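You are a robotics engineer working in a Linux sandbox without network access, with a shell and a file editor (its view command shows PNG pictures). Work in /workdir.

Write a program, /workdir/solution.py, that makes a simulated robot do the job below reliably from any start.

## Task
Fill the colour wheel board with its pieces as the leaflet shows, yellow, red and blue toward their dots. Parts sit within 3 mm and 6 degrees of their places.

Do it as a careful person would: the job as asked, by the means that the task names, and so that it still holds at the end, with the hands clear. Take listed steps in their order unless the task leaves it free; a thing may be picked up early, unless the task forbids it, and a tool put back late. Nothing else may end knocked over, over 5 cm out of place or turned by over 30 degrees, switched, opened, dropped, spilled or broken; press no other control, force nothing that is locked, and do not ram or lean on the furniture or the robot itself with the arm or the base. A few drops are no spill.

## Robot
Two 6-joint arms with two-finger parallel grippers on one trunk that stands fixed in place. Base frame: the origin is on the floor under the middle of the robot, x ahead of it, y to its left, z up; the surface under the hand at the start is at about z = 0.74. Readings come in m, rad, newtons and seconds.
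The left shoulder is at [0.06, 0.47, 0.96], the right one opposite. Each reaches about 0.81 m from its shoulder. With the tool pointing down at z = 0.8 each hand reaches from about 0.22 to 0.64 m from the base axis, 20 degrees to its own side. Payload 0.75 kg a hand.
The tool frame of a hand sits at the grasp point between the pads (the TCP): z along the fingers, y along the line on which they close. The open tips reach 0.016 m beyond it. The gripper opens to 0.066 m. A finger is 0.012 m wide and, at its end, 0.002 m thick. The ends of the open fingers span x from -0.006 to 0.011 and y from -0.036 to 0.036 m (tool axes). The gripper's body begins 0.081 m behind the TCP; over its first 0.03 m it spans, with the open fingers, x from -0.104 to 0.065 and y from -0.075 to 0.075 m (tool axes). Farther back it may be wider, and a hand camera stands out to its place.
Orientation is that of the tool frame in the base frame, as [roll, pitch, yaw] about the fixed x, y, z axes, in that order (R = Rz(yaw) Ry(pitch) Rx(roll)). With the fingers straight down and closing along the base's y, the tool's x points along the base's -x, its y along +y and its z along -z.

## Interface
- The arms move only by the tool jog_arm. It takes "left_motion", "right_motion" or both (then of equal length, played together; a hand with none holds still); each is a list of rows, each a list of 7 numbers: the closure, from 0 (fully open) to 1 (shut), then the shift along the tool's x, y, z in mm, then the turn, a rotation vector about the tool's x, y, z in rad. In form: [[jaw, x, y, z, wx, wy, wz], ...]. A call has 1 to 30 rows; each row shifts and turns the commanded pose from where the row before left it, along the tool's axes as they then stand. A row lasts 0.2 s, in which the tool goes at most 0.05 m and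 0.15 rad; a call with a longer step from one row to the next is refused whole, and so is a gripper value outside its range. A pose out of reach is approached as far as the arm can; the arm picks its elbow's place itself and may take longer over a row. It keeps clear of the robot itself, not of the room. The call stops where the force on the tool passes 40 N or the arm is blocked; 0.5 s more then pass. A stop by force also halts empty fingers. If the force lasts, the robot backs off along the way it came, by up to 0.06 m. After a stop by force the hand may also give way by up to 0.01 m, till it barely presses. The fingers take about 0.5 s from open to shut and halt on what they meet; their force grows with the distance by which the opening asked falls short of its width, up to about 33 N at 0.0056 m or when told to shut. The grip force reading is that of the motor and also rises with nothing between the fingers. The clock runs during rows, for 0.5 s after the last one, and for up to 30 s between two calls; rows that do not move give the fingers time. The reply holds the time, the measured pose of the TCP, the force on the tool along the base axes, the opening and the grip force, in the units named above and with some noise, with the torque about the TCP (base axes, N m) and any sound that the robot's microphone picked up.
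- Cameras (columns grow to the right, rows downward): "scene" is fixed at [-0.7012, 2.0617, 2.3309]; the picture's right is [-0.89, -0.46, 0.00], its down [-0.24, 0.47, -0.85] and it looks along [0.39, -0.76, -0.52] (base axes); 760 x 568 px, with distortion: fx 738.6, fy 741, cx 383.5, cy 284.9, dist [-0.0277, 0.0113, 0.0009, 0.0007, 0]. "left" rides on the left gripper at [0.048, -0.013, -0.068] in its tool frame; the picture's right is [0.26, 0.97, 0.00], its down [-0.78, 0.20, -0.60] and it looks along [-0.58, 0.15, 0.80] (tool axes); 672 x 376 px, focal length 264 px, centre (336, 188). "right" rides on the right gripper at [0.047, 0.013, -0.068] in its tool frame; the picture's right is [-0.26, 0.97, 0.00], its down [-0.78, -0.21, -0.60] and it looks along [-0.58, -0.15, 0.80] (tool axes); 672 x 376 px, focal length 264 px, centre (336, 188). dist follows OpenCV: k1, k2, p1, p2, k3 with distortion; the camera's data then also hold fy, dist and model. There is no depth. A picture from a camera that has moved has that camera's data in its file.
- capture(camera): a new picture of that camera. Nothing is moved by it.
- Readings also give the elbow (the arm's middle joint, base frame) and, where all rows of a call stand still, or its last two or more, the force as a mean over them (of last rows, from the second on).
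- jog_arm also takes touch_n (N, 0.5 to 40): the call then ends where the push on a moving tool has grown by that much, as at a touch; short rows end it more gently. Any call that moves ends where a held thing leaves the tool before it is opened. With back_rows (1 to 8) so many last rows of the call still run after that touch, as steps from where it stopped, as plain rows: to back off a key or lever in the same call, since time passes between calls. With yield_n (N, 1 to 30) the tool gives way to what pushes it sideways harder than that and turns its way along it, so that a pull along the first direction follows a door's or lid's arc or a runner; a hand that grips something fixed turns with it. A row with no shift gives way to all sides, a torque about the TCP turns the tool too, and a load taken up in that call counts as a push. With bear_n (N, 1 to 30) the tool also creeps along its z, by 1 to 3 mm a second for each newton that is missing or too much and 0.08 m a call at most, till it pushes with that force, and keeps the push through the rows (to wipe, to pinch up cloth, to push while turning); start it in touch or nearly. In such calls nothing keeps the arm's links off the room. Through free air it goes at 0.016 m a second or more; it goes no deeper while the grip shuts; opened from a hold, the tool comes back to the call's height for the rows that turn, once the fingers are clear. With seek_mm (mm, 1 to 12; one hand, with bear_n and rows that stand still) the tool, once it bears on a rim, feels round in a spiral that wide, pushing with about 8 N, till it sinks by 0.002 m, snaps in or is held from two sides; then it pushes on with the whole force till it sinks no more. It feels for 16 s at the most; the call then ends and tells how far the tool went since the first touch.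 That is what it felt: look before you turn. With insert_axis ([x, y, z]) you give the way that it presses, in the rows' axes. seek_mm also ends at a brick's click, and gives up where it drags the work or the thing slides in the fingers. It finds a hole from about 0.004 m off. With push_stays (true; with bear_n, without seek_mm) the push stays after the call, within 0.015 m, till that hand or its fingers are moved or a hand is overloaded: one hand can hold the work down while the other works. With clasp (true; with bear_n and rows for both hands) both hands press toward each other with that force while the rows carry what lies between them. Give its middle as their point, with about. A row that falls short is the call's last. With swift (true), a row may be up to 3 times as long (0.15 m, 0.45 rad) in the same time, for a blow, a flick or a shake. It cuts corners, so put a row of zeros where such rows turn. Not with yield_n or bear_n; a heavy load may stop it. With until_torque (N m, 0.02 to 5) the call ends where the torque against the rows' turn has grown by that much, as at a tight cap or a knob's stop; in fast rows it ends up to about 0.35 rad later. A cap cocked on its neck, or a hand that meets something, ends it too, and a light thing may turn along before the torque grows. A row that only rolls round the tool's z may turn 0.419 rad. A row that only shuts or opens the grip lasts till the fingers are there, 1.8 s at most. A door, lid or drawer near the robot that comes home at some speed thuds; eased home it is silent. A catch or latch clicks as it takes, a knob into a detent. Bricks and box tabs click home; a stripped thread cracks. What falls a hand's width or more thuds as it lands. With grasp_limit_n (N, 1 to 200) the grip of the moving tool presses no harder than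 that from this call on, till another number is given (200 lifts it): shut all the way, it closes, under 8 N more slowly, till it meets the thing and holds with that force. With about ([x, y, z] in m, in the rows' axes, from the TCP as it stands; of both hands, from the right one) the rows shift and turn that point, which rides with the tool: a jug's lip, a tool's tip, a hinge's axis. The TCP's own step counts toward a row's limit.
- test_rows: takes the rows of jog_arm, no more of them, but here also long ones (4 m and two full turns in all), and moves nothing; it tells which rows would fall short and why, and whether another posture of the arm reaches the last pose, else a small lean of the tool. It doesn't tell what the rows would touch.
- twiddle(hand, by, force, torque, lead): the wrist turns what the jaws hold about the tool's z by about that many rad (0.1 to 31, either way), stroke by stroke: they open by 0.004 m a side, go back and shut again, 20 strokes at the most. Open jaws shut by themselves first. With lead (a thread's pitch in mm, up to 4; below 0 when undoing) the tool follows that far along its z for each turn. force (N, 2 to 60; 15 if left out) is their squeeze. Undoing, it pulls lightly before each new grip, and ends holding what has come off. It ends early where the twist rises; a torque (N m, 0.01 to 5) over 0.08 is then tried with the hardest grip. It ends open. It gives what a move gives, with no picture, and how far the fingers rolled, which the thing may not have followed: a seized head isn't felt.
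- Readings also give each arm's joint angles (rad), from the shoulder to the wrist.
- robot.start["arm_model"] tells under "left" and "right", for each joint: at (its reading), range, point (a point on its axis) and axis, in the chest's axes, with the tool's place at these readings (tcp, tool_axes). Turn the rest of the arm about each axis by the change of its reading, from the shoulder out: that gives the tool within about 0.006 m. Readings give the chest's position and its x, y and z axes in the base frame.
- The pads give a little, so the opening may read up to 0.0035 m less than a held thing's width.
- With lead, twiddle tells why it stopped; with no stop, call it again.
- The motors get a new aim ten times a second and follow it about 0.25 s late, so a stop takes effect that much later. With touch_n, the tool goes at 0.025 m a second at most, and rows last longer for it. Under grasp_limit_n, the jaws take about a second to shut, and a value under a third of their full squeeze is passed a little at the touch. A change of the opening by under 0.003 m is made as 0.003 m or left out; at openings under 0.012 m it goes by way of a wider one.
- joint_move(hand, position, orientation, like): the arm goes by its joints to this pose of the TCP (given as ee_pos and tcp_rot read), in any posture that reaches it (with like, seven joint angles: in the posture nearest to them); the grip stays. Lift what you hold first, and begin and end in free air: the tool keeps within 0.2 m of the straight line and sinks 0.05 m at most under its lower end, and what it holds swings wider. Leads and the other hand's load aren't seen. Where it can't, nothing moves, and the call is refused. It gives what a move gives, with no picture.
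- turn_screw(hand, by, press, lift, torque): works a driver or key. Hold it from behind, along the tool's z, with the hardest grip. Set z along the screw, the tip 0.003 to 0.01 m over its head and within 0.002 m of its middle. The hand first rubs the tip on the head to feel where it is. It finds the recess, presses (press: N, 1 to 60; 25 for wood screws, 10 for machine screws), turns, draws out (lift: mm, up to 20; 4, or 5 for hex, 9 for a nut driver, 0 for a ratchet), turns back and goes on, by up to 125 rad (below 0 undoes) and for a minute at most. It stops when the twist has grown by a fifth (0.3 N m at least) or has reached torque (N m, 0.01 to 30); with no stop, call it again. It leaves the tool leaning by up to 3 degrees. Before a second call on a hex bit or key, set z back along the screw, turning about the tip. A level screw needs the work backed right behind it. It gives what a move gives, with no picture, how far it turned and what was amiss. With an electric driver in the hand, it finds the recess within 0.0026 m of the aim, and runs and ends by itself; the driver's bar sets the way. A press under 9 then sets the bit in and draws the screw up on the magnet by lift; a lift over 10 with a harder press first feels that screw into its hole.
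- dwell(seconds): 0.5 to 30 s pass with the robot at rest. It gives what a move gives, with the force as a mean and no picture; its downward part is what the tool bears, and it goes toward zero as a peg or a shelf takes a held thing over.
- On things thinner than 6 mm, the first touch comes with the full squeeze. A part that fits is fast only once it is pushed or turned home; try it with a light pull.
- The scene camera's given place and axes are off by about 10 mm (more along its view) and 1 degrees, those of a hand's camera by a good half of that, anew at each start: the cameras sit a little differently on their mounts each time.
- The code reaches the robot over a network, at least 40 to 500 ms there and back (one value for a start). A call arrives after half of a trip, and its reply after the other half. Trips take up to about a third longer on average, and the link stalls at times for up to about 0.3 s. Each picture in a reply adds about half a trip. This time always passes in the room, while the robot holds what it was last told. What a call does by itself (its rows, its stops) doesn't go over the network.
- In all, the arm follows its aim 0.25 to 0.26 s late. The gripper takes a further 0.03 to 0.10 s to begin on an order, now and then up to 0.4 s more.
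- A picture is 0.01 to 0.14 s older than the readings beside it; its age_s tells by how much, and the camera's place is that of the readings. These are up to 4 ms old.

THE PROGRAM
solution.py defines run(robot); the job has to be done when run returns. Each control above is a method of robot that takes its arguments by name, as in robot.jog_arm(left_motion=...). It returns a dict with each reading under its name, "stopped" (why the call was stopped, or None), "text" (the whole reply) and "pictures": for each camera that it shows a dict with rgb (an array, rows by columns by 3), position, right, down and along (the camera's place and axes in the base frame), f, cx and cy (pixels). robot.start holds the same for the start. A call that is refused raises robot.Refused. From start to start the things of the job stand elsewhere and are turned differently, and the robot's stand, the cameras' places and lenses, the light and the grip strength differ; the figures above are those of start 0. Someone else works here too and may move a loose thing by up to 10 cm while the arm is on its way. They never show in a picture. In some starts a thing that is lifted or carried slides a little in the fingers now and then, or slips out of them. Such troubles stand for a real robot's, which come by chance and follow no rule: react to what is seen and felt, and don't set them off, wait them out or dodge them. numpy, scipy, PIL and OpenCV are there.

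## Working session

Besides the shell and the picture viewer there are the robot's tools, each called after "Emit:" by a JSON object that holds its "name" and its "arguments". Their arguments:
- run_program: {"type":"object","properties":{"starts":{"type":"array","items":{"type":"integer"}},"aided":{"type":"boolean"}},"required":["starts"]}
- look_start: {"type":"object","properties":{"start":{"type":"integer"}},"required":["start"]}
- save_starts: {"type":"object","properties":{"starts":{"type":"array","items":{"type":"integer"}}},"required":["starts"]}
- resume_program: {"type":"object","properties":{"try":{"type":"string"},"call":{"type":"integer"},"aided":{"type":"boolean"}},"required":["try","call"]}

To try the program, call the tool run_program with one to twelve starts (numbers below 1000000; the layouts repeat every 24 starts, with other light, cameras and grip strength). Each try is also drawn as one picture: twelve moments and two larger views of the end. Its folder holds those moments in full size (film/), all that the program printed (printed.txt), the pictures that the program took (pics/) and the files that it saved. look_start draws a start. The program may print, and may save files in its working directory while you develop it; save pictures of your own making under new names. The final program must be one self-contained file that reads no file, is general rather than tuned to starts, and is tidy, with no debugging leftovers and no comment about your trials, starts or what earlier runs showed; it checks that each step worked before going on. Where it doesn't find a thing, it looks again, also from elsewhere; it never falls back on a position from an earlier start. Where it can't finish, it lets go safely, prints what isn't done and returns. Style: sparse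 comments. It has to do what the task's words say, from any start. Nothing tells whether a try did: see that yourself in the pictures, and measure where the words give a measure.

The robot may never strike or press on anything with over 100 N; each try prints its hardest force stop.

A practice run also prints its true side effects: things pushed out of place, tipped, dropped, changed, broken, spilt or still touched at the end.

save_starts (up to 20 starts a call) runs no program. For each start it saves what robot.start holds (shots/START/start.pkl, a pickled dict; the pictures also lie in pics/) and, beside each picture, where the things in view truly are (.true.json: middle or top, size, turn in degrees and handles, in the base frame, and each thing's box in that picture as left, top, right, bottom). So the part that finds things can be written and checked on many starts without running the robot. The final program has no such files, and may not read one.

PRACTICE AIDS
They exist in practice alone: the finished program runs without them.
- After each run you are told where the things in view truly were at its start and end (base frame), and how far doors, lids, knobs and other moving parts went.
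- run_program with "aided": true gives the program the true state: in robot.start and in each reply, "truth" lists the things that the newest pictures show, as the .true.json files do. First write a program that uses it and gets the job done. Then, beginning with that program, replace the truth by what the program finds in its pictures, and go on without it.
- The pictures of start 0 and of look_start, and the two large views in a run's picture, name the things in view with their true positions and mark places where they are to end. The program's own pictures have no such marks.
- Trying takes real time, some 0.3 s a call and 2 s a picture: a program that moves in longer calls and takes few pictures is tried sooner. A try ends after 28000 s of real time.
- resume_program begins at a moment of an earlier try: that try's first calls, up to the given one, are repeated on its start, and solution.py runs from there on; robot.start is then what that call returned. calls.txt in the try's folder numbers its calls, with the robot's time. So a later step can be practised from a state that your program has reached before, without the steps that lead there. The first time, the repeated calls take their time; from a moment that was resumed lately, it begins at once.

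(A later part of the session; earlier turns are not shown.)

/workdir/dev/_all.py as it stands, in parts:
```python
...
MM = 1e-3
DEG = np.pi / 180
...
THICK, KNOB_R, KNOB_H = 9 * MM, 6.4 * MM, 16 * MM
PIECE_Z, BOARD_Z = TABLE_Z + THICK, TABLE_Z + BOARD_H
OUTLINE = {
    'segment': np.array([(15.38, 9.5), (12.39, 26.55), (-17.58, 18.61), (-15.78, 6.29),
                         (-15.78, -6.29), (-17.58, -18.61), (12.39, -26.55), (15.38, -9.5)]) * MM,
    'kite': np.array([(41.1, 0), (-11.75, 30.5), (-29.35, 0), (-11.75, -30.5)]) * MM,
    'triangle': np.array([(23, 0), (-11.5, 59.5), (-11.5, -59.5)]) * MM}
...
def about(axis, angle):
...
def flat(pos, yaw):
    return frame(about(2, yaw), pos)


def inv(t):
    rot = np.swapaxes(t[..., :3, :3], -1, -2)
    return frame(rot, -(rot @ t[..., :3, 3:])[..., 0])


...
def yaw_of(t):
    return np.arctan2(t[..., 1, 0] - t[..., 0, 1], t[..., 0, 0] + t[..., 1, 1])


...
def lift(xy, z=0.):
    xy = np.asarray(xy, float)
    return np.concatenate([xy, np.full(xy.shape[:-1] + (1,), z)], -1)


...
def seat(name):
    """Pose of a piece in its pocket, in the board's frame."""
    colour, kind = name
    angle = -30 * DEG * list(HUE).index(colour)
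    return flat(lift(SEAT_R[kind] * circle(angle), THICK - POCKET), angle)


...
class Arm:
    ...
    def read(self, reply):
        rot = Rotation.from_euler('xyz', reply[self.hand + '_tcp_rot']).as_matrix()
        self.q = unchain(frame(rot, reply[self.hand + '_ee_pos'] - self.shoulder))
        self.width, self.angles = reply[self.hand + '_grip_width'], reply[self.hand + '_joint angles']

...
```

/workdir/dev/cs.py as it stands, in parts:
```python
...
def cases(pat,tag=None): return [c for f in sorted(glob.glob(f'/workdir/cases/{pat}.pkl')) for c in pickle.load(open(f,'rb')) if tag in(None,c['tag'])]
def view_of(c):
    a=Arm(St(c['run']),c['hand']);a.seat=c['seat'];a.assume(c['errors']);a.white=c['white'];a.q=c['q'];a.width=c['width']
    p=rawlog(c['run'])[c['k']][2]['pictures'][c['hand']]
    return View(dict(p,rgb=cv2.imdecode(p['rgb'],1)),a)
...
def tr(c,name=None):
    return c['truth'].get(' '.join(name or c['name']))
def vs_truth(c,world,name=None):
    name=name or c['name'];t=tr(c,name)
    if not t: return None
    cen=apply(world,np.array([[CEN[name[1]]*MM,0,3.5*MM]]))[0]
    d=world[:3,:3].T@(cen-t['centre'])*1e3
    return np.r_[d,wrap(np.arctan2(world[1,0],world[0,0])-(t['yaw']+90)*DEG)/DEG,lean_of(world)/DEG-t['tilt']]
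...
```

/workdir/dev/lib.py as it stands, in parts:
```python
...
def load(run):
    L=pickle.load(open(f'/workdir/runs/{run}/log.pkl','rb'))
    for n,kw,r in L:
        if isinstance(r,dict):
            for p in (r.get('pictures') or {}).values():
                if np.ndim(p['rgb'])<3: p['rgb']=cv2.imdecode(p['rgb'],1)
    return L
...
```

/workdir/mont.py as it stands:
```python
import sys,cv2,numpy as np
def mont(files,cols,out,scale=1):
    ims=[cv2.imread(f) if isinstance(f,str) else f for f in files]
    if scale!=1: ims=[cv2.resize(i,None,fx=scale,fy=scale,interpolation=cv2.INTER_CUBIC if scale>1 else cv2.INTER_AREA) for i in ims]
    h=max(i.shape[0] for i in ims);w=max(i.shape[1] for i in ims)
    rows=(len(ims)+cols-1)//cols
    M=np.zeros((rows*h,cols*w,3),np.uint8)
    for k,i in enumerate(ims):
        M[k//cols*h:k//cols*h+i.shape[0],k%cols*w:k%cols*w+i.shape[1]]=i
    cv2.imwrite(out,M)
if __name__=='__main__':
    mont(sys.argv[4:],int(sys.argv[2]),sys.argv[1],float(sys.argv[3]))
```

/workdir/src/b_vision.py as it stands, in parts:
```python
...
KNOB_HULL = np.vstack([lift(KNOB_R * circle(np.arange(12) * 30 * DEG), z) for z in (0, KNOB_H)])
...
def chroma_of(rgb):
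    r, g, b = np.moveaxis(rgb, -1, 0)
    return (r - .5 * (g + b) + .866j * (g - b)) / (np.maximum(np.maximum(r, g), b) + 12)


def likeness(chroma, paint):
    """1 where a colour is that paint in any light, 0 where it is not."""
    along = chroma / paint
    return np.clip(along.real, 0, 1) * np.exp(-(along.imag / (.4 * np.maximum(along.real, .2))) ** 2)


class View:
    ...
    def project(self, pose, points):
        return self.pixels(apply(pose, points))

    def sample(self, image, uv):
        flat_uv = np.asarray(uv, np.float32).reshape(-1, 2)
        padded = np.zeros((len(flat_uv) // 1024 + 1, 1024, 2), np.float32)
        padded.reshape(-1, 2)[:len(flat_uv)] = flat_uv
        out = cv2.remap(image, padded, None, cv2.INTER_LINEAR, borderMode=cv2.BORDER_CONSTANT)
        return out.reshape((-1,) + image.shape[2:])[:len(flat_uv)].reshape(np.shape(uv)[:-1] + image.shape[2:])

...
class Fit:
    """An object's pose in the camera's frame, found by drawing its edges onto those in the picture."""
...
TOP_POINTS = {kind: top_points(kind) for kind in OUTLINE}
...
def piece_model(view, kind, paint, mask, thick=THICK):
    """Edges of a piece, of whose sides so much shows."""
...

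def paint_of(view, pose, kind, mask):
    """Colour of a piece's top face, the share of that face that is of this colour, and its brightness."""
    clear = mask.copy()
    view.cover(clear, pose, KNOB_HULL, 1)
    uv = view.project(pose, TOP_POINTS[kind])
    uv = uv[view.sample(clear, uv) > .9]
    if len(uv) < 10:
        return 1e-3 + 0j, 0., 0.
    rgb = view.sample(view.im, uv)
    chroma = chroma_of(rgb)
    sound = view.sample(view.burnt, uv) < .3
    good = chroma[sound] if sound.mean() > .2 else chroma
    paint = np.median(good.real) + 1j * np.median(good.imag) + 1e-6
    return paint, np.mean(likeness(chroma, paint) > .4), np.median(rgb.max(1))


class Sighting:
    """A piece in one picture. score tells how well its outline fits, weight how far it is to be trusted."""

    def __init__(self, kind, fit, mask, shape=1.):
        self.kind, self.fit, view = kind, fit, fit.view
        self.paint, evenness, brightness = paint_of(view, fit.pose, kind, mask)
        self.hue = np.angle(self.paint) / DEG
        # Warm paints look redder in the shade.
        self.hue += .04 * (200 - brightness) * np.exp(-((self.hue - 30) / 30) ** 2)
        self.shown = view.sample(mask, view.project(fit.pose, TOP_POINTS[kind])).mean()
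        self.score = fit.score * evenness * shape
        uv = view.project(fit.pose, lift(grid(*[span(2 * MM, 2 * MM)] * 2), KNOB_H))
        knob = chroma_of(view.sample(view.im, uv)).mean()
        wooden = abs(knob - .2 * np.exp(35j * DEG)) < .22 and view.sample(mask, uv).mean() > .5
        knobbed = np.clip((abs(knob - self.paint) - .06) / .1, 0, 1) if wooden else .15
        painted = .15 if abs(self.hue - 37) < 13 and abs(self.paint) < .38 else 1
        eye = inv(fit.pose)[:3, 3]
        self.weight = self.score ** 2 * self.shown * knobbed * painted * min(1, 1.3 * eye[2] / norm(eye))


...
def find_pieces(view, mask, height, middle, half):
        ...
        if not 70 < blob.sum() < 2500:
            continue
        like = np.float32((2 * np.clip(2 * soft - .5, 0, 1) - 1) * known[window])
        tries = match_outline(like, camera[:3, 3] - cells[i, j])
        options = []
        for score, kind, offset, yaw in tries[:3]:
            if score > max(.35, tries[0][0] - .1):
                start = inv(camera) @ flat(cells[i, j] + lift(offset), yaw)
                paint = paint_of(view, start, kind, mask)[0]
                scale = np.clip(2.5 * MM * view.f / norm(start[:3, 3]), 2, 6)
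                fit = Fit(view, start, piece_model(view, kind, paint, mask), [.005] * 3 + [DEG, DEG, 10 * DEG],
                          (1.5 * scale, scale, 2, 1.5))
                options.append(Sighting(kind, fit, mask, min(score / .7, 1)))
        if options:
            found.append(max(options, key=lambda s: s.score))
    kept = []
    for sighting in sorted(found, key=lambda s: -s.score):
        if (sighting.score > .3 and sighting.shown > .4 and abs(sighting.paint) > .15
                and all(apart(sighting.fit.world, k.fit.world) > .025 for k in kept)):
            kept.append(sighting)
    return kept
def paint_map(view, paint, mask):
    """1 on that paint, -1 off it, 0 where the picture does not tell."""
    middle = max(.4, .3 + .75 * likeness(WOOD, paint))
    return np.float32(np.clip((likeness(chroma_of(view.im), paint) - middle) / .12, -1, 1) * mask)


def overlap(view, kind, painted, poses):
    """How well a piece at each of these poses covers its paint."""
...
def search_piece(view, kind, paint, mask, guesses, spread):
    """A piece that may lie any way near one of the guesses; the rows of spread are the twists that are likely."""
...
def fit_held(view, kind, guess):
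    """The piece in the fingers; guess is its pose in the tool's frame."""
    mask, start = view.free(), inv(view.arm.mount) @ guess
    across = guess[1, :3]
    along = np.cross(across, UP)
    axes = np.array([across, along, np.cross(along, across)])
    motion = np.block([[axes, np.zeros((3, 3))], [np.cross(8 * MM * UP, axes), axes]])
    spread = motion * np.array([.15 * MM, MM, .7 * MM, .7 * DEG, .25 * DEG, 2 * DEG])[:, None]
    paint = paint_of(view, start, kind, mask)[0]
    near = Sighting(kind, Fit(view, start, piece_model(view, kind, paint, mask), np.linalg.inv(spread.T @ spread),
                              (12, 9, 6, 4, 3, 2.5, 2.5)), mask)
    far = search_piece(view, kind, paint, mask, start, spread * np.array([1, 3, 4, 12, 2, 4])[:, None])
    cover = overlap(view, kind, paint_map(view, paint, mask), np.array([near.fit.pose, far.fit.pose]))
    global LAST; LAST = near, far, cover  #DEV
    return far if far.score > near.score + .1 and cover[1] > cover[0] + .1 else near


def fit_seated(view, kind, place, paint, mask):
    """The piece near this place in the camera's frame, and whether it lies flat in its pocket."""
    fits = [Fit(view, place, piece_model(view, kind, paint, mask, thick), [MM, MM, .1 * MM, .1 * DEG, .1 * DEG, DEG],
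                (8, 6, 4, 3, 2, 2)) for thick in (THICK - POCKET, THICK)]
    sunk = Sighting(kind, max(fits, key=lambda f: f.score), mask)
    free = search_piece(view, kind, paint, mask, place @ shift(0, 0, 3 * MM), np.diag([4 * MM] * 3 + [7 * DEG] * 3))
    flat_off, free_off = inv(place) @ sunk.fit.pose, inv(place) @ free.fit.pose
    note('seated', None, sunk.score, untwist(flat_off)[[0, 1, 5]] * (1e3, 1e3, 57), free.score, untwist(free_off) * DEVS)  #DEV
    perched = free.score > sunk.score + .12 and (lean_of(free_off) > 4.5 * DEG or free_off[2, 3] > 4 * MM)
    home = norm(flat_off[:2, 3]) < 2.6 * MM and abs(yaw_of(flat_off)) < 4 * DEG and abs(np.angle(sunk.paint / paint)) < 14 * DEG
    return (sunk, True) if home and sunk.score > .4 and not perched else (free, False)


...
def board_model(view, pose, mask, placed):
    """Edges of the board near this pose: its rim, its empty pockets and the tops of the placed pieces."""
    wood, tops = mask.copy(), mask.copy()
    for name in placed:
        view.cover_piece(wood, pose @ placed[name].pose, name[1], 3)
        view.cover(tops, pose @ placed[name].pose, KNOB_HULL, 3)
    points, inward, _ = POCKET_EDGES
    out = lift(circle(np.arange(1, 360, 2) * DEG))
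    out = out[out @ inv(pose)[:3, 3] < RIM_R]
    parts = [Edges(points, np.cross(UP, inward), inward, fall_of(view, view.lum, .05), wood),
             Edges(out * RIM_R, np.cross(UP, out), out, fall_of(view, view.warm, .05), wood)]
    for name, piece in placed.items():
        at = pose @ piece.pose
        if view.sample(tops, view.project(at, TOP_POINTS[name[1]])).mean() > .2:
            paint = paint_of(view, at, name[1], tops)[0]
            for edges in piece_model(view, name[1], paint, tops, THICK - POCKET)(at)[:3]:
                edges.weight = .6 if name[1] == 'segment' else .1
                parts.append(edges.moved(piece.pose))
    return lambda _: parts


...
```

```bash
cd /workdir && export OMP_NUM_THREADS=1 && cat > dev/h10.py <<'E'
from cs import *
# error of the piece's pose relative to the board at the hover pictures
out=[]
for run in sorted(glob.glob('cases/'+sys.argv[1]+'.pkl')):
    run=run[6:-4];C=cases(run);B={c['k']:c for c in C if c['tag']=='board'}
    for c in C:
        if c['tag']=='held' and c['k'] in B and tr(c) and B[c['k']]['score']>.4:
            b=B[c['k']];rel=inv(b['pose'])@c['pose'];bt=np.round(c['board'][:2,3]/.05+(.1,0))*.05-(.005,0)
            w=flat(lift(bt,BOARD_Z),0)@rel;t=tr(c)
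            if t['centre'][2]>.8: continue
            e=vs_truth(c,w);e[:3]=about(2,-yaw_of(seat(c['name'])))@w[:3,:3]@e[:3]
            out.append((c['name'][1],*e))
            if abs(e[2]-1)>2 or abs(e[1])>1.3 or c['name'][0]=='magenta': print(run[9:],c['k'],*c['name'],e.round(1),round(c['score'],2),round(b['score'],2))
for k in OUTLINE:
    a=np.array([o[1:] for o in out if o[0]==k]);print(k,len(a),a.mean(0),a.std(0))
E
python dev/h10.py '013*'
```

```text
0 51 green triangle [-0.4  0.5 -1.4 -0.4 -2.3] 0.76 0.82
0 99 violet triangle [-1.1 -3.2 -2.8  1.2  0. ] 0.46 0.79
0 169 orange triangle [ 0.3 -0.8 -1.  -0.1  0. ] 0.66 0.66
0 239 red kite [ 0.4  0.  -1.1  0.3 -0.4] 0.85 0.5
0 295 blue segment [ 0.5  0.3 -1.5 -0.1 -0.2] 0.77 0.82
0 320 red segment [-0.3  0.3 -1.4  0.   0.8] 0.81 0.88
0 358 yellow segment [ 0.9  0.3 -2.   0.4  0.9] 0.56 0.75
0 378 green segment [ 0.4 -0.1 -1.2 -0.  -0.7] 0.9 0.79
0 398 violet segment [ 0.4  1.4 -0.2  0.3 -0.2] 0.86 0.49
0 442 orange segment [-0.3 -0.1 -1.5  0.2  0.1] 0.73 0.73
0 466 lime segment [-0.1 -0.1 -2.  -0.7  1. ] 0.73 0.55
0 516 indigo segment [ 0.2 -0.3 -1.  -0.1 -0.5] 0.73 0.64
0 549 magenta segment [-0.7 -0.4  0.6 -0.5  0.6] 0.64 0.63
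0 561 magenta segment [-0.3 -0.4  0.2 -0.6  0.4] 0.66 0.63
0 573 magenta segment [-0.6 -0.2  1.3 -0.9  0.1] 0.6 0.67
0 602 magenta segment [-0.3  0.4 -1.5  0.1  0. ] 0.58 0.48
0 671 amber segment [0.  1.4 0.1 1.4 0.7] 0.57 0.61
14 108 violet triangle [-9.8  8.4 -5.6  2.4 -6.3] 0.41 0.59
14 119 violet triangle [-9.8  8.4 -6.1  1.6 -5.5] 0.38 0.58
14 132 violet triangle [-10.3   8.3  -7.    0.5  -4.5] 0.42 0.58
14 195 violet triangle [ 0.4 -0.1 -1.9  0.1  1.2] 0.73 0.58
14 216 violet triangle [ 0.6 -0.6 -3.9  0.1 -1.6] 0.72 0.59
14 326 yellow kite [-0.1  0.3 -1.1  0.2 -0.3] 0.59 0.5
14 385 red segment [ 0.9 -0.8 -2.  -0.2 -1.8] 0.63 0.64
14 453 green segment [ 1.  -0.5 -1.7  0.5 -0.3] 0.46 0.48
14 477 violet segment [ 0.3 -3.6 -5.8  2.8  0.1] 0.35 0.44
14 526 violet segment [ -1.5  -7.2 -10.8   4.9  -0.5] 0.38 0.43
14 538 violet segment [  0.2  -5.  -10.3   1.   -0.5] 0.33 0.44
14 549 violet segment [ 0.2 -1.4 -3.9  1.1 -2.1] 0.37 0.43
14 586 orange segment [ 0.1 -0.4 -1.2 -0.6 -0.3] 0.6 0.43
14 611 lime segment [ 0.4  0.4 -1.2  0.1  0.6] 0.65 0.54
14 663 indigo segment [ 0.4  1.1 -1.2  0.9  1.2] 0.58 0.55
14 686 magenta segment [ 0.2 -0.6  0.2 -0.4  0.2] 0.51 0.49
18 85 violet triangle [ 0.8 -0.6 -1.1 -0.9 -0.5] 0.51 0.83
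18 146 orange triangle [ 0.2 -1.3  0.2 -0.2 -0.4] 0.7 0.58
18 194 blue kite [ 2.2  1.5 -8.5  0.6 11.3] 0.47 0.62
18 334 yellow kite [-0.2  1.3 -1.9 -0.4  2.3] 0.73 0.44
18 365 blue segment [ 0.1 -0.5 -1.6 -0.1  1. ] 0.74 0.62
18 386 red segment [ 0.8 -0.4 -2.   0.8  0.3] 0.65 0.59
18 410 yellow segment [ 0.2  0.4 -1.1 -0.1  0.3] 0.56 0.49
18 448 green segment [-0.9 -0.8 -5.  -1.1  1.9] 0.71 0.65
18 457 green segment [-0.1 -0.1 -2.7  0.3  2.9] 0.78 0.62
18 466 green segment [-0.7  0.2 -1.8 -0.3  2.4] 0.73 0.68
18 492 violet segment [ 0.3  0.1 -2.  -0.5 -1.1] 0.65 0.61
18 558 lime segment [ 1.1 -1.  -1.2 -0.4 -0.4] 0.44 0.56
18 597 turquoise segment [ 0.7  0.6 -2.1  0.5 -0.8] 0.71 0.52
18 642 magenta segment [ 0.2  0.2 -1.6 -0.3  0.3] 0.75 0.56
18 667 vermilion segment [ 0.1 -0.4 -1.2  0.   0.1] 0.53 0.63
21 153 red kite [ 0.4 -0.  -1.4  0.2 -0.4] 0.77 0.54
21 241 red segment [-0.1 -0.8 -1.4  0.2  3.1] 0.74 0.63
21 426 green segment [-0.2  0.5 -1.6  0.2 -0.4] 0.79 0.42
21 538 violet segment [ 0.1  0.3 -1.8  0.2  0.3] 0.72 0.55
21 576 orange segment [ 0.  -0.2 -1.8 -0.6 -1.4] 0.65 0.44
21 675 indigo segment [ 0.4 -0.7 -3.1  1.5  1.5] 0.41 0.56
21 695 magenta segment [-1.  -0.1  3.1  0.4  7.5] 0.69 0.69
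21 707 magenta segment [0.2 0.6 0.2 0.4 3.5] 0.81 0.53
21 719 magenta segment [-0.6 -0.2  0.8  0.7  2. ] 0.78 0.55
21 754 magenta segment [ 0.8  0.5 -1.6  0.4  0.4] 0.77 0.73
21 853 amber segment [ 0.7  0.3 -1.7 -0.9  0.2] 0.66 0.42
5 188 blue kite [ 0.1  0.5 -1.6 -0.1 -1.5] 0.8 0.6
5 208 red kite [ 0.2 -0.3 -1.9 -1.   0.2] 0.6 0.5
5 228 yellow kite [ 0.1  0.4 -1.4 -0.1 -0.3] 0.64 0.64
5 250 blue segment [ 0.2  0.7 -1.4 -0.1  0.8] 0.57 0.6
5 271 red segment [ 0.6 -0.4 -1.4 -0.2 -1. ] 0.77 0.8
5 295 yellow segment [ 0.  -0.3 -1.2 -0.1 -0.1] 0.75 0.73
5 405 orange segment [ 0.4 -0.5 -1.7  1.3  0.3] 0.54 0.7
5 425 lime segment [-0.3  0.5 -1.4 -0.4  1.2] 0.6 0.52
5 446 turquoise segment [ 2.7  0.3 -1.  -0.7  0.1] 0.37 0.55
5 459 turquoise segment [-0.1  0.  -1.6 -0.2 -3.1] 0.74 0.63
5 494 indigo segment [ 0.5 -0.1 -3.4 -1.5  6.7] 0.43 0.67
5 508 indigo segment [ 0.3 -1.  -4.9  1.   3.2] 0.47 0.57
5 529 magenta segment [ 0.1  0.1 -0.3 -0.4  0. ] 0.72 0.51
5 576 amber segment [ 0.7 -0.1 -2.   0.1  0.8] 0.53 0.53
6 92 violet triangle [-0.8 -0.8 -1.7  0.9  0.8] 0.58 0.57
6 179 blue kite [ 0.6  0.2 -1.7 -0.   0.8] 0.77 0.65
6 204 red kite [-0.1  0.6 -2.  -0.6  0.1] 0.74 0.54
6 223 yellow kite [ 0.5 -0.3 -1.9 -0.3 -0.8] 0.69 0.48
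6 264 blue segment [-0.  -0.4 -1.9  0.4  0.6] 0.76 0.65
6 284 red segment [ 0.1  0.5 -1.5  0.2  0.6] 0.68 0.79
6 322 yellow segment [ 0.1 -0.2 -2.1 -0.5 -0.3] 0.69 0.49
6 392 green segment [ 0.4 -0.9 -2.3 -1.2  0.3] 0.32 0.4
6 487 violet segment [ 1.2 -1.6 -3.9  0.7  0.9] 0.45 0.49
6 598 lime segment [-0.5 -0.9 -1.8 -0.2 -0.1] 0.65 0.46
6 617 turquoise segment [ 0.1  0.3 -1.4 -1.1 -0.5] 0.7 0.46
6 638 indigo segment [ 0.8  0.2 -2.5 -0.7  1.1] 0.34 0.49
6 660 magenta segment [ 0.5  0.7 -0.7 -0.1  0.4] 0.74 0.63
6 696 vermilion segment [ 0.1 -0.  -1.2 -0.8  0.2] 0.66 0.47
6 743 amber segment [ 0.6  1.8 -1.  -0.1  0.1] 0.64 0.46
segment 94 [ 0.16 -0.26 -1.4   0.02  0.36] [0.55 1.12 1.85 0.86 1.46]
kite 18 [ 0.4   0.29 -1.61 -0.11  0.7 ] [0.6  0.51 1.76 0.41 2.73]
triangle 24 [-1.13  0.75 -1.41  0.22 -0.91] [3.37 3.   2.1  0.68 1.92]
```

```bash
cd /workdir && export OMP_NUM_THREADS=1 && python - <<'E'
p='src/b_vision.py';s=open(p).read()
old=s[s.index('def paint_of('):s.index('class Sighting:')]
new='''def top_of(view, pose, kind, mask):
    """Colours on a piece's top face, and which of them are not burnt out."""
    clear = mask.copy()
    view.cover(clear, pose, KNOB_HULL, 1)
    uv = view.project(pose, TOP_POINTS[kind])
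    uv = uv[view.sample(clear, uv) > .9]
    return (view.sample(view.im, uv), view.sample(view.burnt, uv) < .3) if len(uv) > 9 else (np.zeros((1, 3)), np.ones(1, bool))


def paint_of(rgb):
    chroma = chroma_of(rgb)
    return np.median(chroma.real) + 1j * np.median(chroma.imag) + 1e-6


def fit_piece(view, kind, start, mask, sigma, reaches, thick=THICK):
    paint = paint_of(top_of(view, start, kind, mask)[0])
    return Fit(view, start, piece_model(view, kind, paint, mask, thick), sigma, reaches)


'''
s=s.replace(old,new)
s=s.replace('''        self.paint, evenness, brightness = paint_of(view, fit.pose, kind, mask)
''','''        rgb, sound = top_of(view, fit.pose, kind, mask)
        self.paint = paint_of(rgb[sound] if sound.mean() > .2 else rgb)
        evenness = np.mean(np.maximum(*(likeness(chroma_of(rgb), paint) for paint in (self.paint, paint_of(rgb)))) > .4)
''')
s=s.replace("(200 - brightness)","(200 - np.median(rgb.max(1)))")
s=s.replace('''                paint = paint_of(view, start, kind, mask)[0]
                scale = np.clip(2.5 * MM * view.f / norm(start[:3, 3]), 2, 6)
                fit = Fit(view, start, piece_model(view, kind, paint, mask), [.005] * 3 + [DEG, DEG, 10 * DEG],
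                          (1.5 * scale, scale, 2, 1.5))
''','''                scale = np.clip(2.5 * MM * view.f / norm(start[:3, 3]), 2, 6)
                fit = fit_piece(view, kind, start, mask, [.005] * 3 + [DEG, DEG, 10 * DEG], (1.5 * scale, scale, 2, 1.5))
''')
s=s.replace("paint = paint_of(view, at, name[1], tops)[0]","paint = paint_of(top_of(view, at, name[1], tops)[0])")
old=s[s.index("    spread = motion * np.array([.15 * MM"):s.index('def fit_seated(')]
new='''    spread = motion * np.array([.15 * MM, MM, .7 * MM, .7 * DEG, .25 * DEG, 2 * DEG])[:, None]
    firmness = np.linalg.inv(spread.T @ spread)
    firm, slid = (Sighting(kind, fit_piece(view, kind, start, mask, stiff * firmness, reaches), mask)
                  for stiff, reaches in ((STIFF, (5, 4, 3, 2.5, 2.5)), (1, (12, 9, 6, 4, 3, 2.5, 2.5))))
    near = slid if slid.score > firm.score + MARGIN else firm
    global LAST; LAST = firm, slid  #DEV
    if near.score > .65 or NOFAR:
        return near
    far = search_piece(view, kind, near.paint, mask, start, spread * np.array([1, 3, 4, 12, 2, 4])[:, None])
    cover = overlap(view, kind, paint_map(view, near.paint, mask), np.array([near.fit.pose, far.fit.pose]))
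    return far if far.score > near.score + .2 and cover[1] > cover[0] + .35 else near


STIFF, MARGIN, NOFAR = 16, .1, False


'''
s=s.replace(old,new)
open(p,'w').write(s)
E
cat > dev/h11.py <<'E'
from cs import *
import lib
# chain the in-hand fits with the present rule; error relative to the board at the hover pictures
def go(pat,variants):
  res={v:[] for v in variants}
  for run in sorted(glob.glob('cases/'+pat+'.pkl')):
    run=run[6:-4];C=cases(run);B={c['k']:c for c in C if c['tag']=='board'};fresh=True;H={}
    for c in C:
        if c['tag']=='pick': fresh=True
        if c['tag']!='held': continue
        v=view_of(c)
        for var in variants:
            lib.STIFF,lib.MARGIN=var;lib.NOFAR=not(run.endswith('t5') and c['k']==457)
            if fresh: H[var]=c['held']
            s=fit_held(v,c['name'][1],H[var]);H[var]=v.arm.mount@s.fit.pose
            if c['k'] in B and tr(c) and B[c['k']]['score']>.33 and tr(c)['centre'][2]<.8:
                b=B[c['k']];bt=np.round(c['board'][:2,3]/.05+(.1,0))*.05-(.005,0)
                w=flat(lift(bt,BOARD_Z),0)@inv(b['pose'])@s.fit.pose
                e=vs_truth(c,w);e[:3]=about(2,-yaw_of(seat(c['name'])))@w[:3,:3]@e[:3]
                res[var].append((run[9:],c['k'],c['name'],e,s.score))
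        fresh=False
  return res
if __name__=='__main__':
    pickle.dump(go(sys.argv[1],eval(sys.argv[3])),open(sys.argv[2],'wb'))
E
cat > dev/h12.py <<'E'
import pickle,numpy as np,sys
np.set_printoptions(suppress=True,linewidth=200,precision=2)
R=[pickle.load(open(f,'rb')) for f in('v/r1.pkl','v/r2.pkl')]
for v in R[0]:
    r=R[0][v]+R[1][v];e=np.array([x[3] for x in r]);m=np.median(e,0);d=abs(e-m)
    print(v,len(e),'median',m,'rms',np.sqrt((d**2).mean(0)),'p90',np.percentile(d,90,axis=0),'minscore',round(min(x[4] for x in r),2))
    if len(sys.argv)>1:
        for x,dd in zip(r,d):
            if (dd>(1.5,1.5,2,2,3.5)).any(): print('   ',*x[:2],*x[2],(x[3]-m).round(1),round(x[4],2))
E
V="[(1,-9),(8,.1),(30,.1),(100,.15)]"; (python dev/h11.py '013_start[056]' v/r1.pkl "$V" & python dev/h11.py '013_start[12]?' v/r2.pkl "$V"; wait); python dev/h12.py 1
```

```text
(1, -9) 152 median [ 0.18 -0.08 -1.07 -0.07  0.08] rms [1.23 0.74 1.13 0.61 1.07] p90 [0.74 0.93 1.36 0.98 1.66] minscore 0.01
    5 459 turquoise segment [-8.  -0.4 -1.5  1.9  3.2] 0.01
    5 471 turquoise segment [-8.8  0.2 -1.1  1.3  1.3] 0.02
    5 508 indigo segment [ 1.  -0.3 -2.2  1.9 -4.5] 0.31
    6 743 amber segment [ 0.5  1.9  0.  -0.  -0. ] 0.64
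    14 108 violet triangle [-4.9  3.7 -5.4  2.1  1.7] 0.52
    14 119 violet triangle [-4.6  3.5 -5.6  1.5  1.7] 0.56
    14 132 violet triangle [-4.7  3.  -6.   0.8  1.6] 0.51
    14 663 indigo segment [-0.4  0.9 -2.4  0.8  1.8] 0.51
    18 110 violet triangle [ 0.4 -0.6  2.   0.3 -2.4] 0.78
    18 194 blue kite [ 0.5  0.1  0.3 -0.5  4.3] 0.5
    21 453 violet segment [ 0.4 -1.6 -0.8  0.  -0.1] 0.66
(8, 0.1) 152 median [ 0.16 -0.06 -0.95 -0.02  0.03] rms [0.83 0.74 1.22 0.57 1.07] p90 [0.79 0.98 1.58 0.95 1.42] minscore 0.28
    0 146 orange triangle [-0.2  0.2  2.3  0.1 -0.3] 0.72
    0 671 amber segment [-0.2  1.5  0.7  1.4  0.2] 0.51
    5 318 yellow segment [ 0.2 -0.   2.1  0.7 -3.9] 0.7
    5 459 turquoise segment [ 0.9 -0.  -3.   0.2  2.5] 0.3
    5 471 turquoise segment [ 3.4  0.1 -2.3 -0.5  0.4] 0.28
    5 508 indigo segment [ 0.7 -0.3 -2.4  2.1 -4.5] 0.28
    6 696 vermilion segment [-0.3  0.8 -2.  -0.8  0.7] 0.57
    6 743 amber segment [ 0.4  1.7 -0.1  0.2 -0.4] 0.61
    14 108 violet triangle [-4.7  3.4 -5.3  2.1  0.9] 0.48
    14 119 violet triangle [-4.7  3.3 -5.7  1.3  1.3] 0.53
    14 132 violet triangle [-4.9  3.1 -6.3  0.5  1.5] 0.49
    14 663 indigo segment [-0.8  1.5 -4.1  1.   2. ] 0.45
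    18 110 violet triangle [ 0.4 -0.7  2.1  0.2 -2. ] 0.77
    18 194 blue kite [ 0.8  0.2 -0.5 -0.3  4.3] 0.5
    21 453 violet segment [ 0.4 -1.5 -0.7 -0.  -0.3] 0.64
(30, 0.1) 152 median [ 0.15 -0.07 -1.    0.04  0.06] rms [0.82 0.73 1.18 0.59 1.08] p90 [0.79 1.02 1.58 0.94 1.4 ] minscore 0.25
    0 573 magenta segment [-0.7 -0.1  2.1 -0.8 -0.4] 0.6
    0 671 amber segment [-0.2  1.6  0.8  1.3  0.1] 0.49
    5 318 yellow segment [ 0.3 -0.   1.8  0.6 -3.9] 0.65
    5 459 turquoise segment [ 0.9 -0.  -3.   0.1  2.2] 0.31
    5 471 turquoise segment [ 3.4  0.3 -2.4 -1.1  0.1] 0.32
    5 508 indigo segment [ 0.9 -0.2 -2.4  2.1 -4.6] 0.25
    6 140 orange triangle [-0.2  1.7 -0.   0.6 -0.1] 0.69
    6 743 amber segment [ 0.3  1.6  0.   0.2 -0.5] 0.61
    14 108 violet triangle [-4.6  3.4 -5.1  2.1  0.6] 0.46
    14 119 violet triangle [-4.6  3.3 -5.5  1.3  1. ] 0.52
    14 132 violet triangle [-4.8  3.  -6.2  0.4  1.2] 0.49
    14 663 indigo segment [-0.4  1.  -2.7  0.7  1.8] 0.5
    18 110 violet triangle [ 0.4 -0.7  2.3  0.1 -2. ] 0.76
    18 194 blue kite [ 0.5  0.3 -0.2 -1.7  4.7] 0.43
    21 835 amber segment [-0.9 -1.6  1.  -0.8  0. ] 0.52
(100, 0.15) 152 median [ 0.09 -0.04 -0.97 -0.03  0.03] rms [0.76 0.72 1.21 0.6  1.08] p90 [0.78 0.95 1.56 0.86 1.36] minscore 0.25
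    0 573 magenta segment [-0.7 -0.1  2.3 -0.8 -0.3] 0.6
    0 671 amber segment [-0.1  1.5  0.7  1.3  0.1] 0.49
    5 318 yellow segment [ 0.4 -0.   1.8  0.6 -3.9] 0.65
    5 459 turquoise segment [-0.1 -0.4 -3.9 -0.6 -2.2] 0.4
    5 471 turquoise segment [-0.  -0.2 -3.  -0.  -2.1] 0.39
    5 508 indigo segment [ 1.  -0.2 -2.4  2.2 -4.6] 0.25
    6 140 orange triangle [-0.1  1.7 -0.1  0.6 -0. ] 0.69
    14 108 violet triangle [-4.5  3.3 -5.1  2.1  0.6] 0.45
    14 119 violet triangle [-4.5  3.2 -5.5  1.4  0.9] 0.51
    14 132 violet triangle [-4.7  3.  -6.2  0.5  1.2] 0.49
    14 663 indigo segment [-0.4  1.  -2.8  0.7  1.9] 0.5
    18 170 orange triangle [ 0.5 -0.9  2.   0.5 -0.6] 0.66
    18 194 blue kite [ 0.5  0.2 -0.2 -1.6  4.7] 0.42
    21 453 violet segment [ 0.5 -1.6 -0.9 -0.1 -0.3] 0.64
    21 835 amber segment [-0.9 -1.6  1.  -0.7  0. ] 0.51
```

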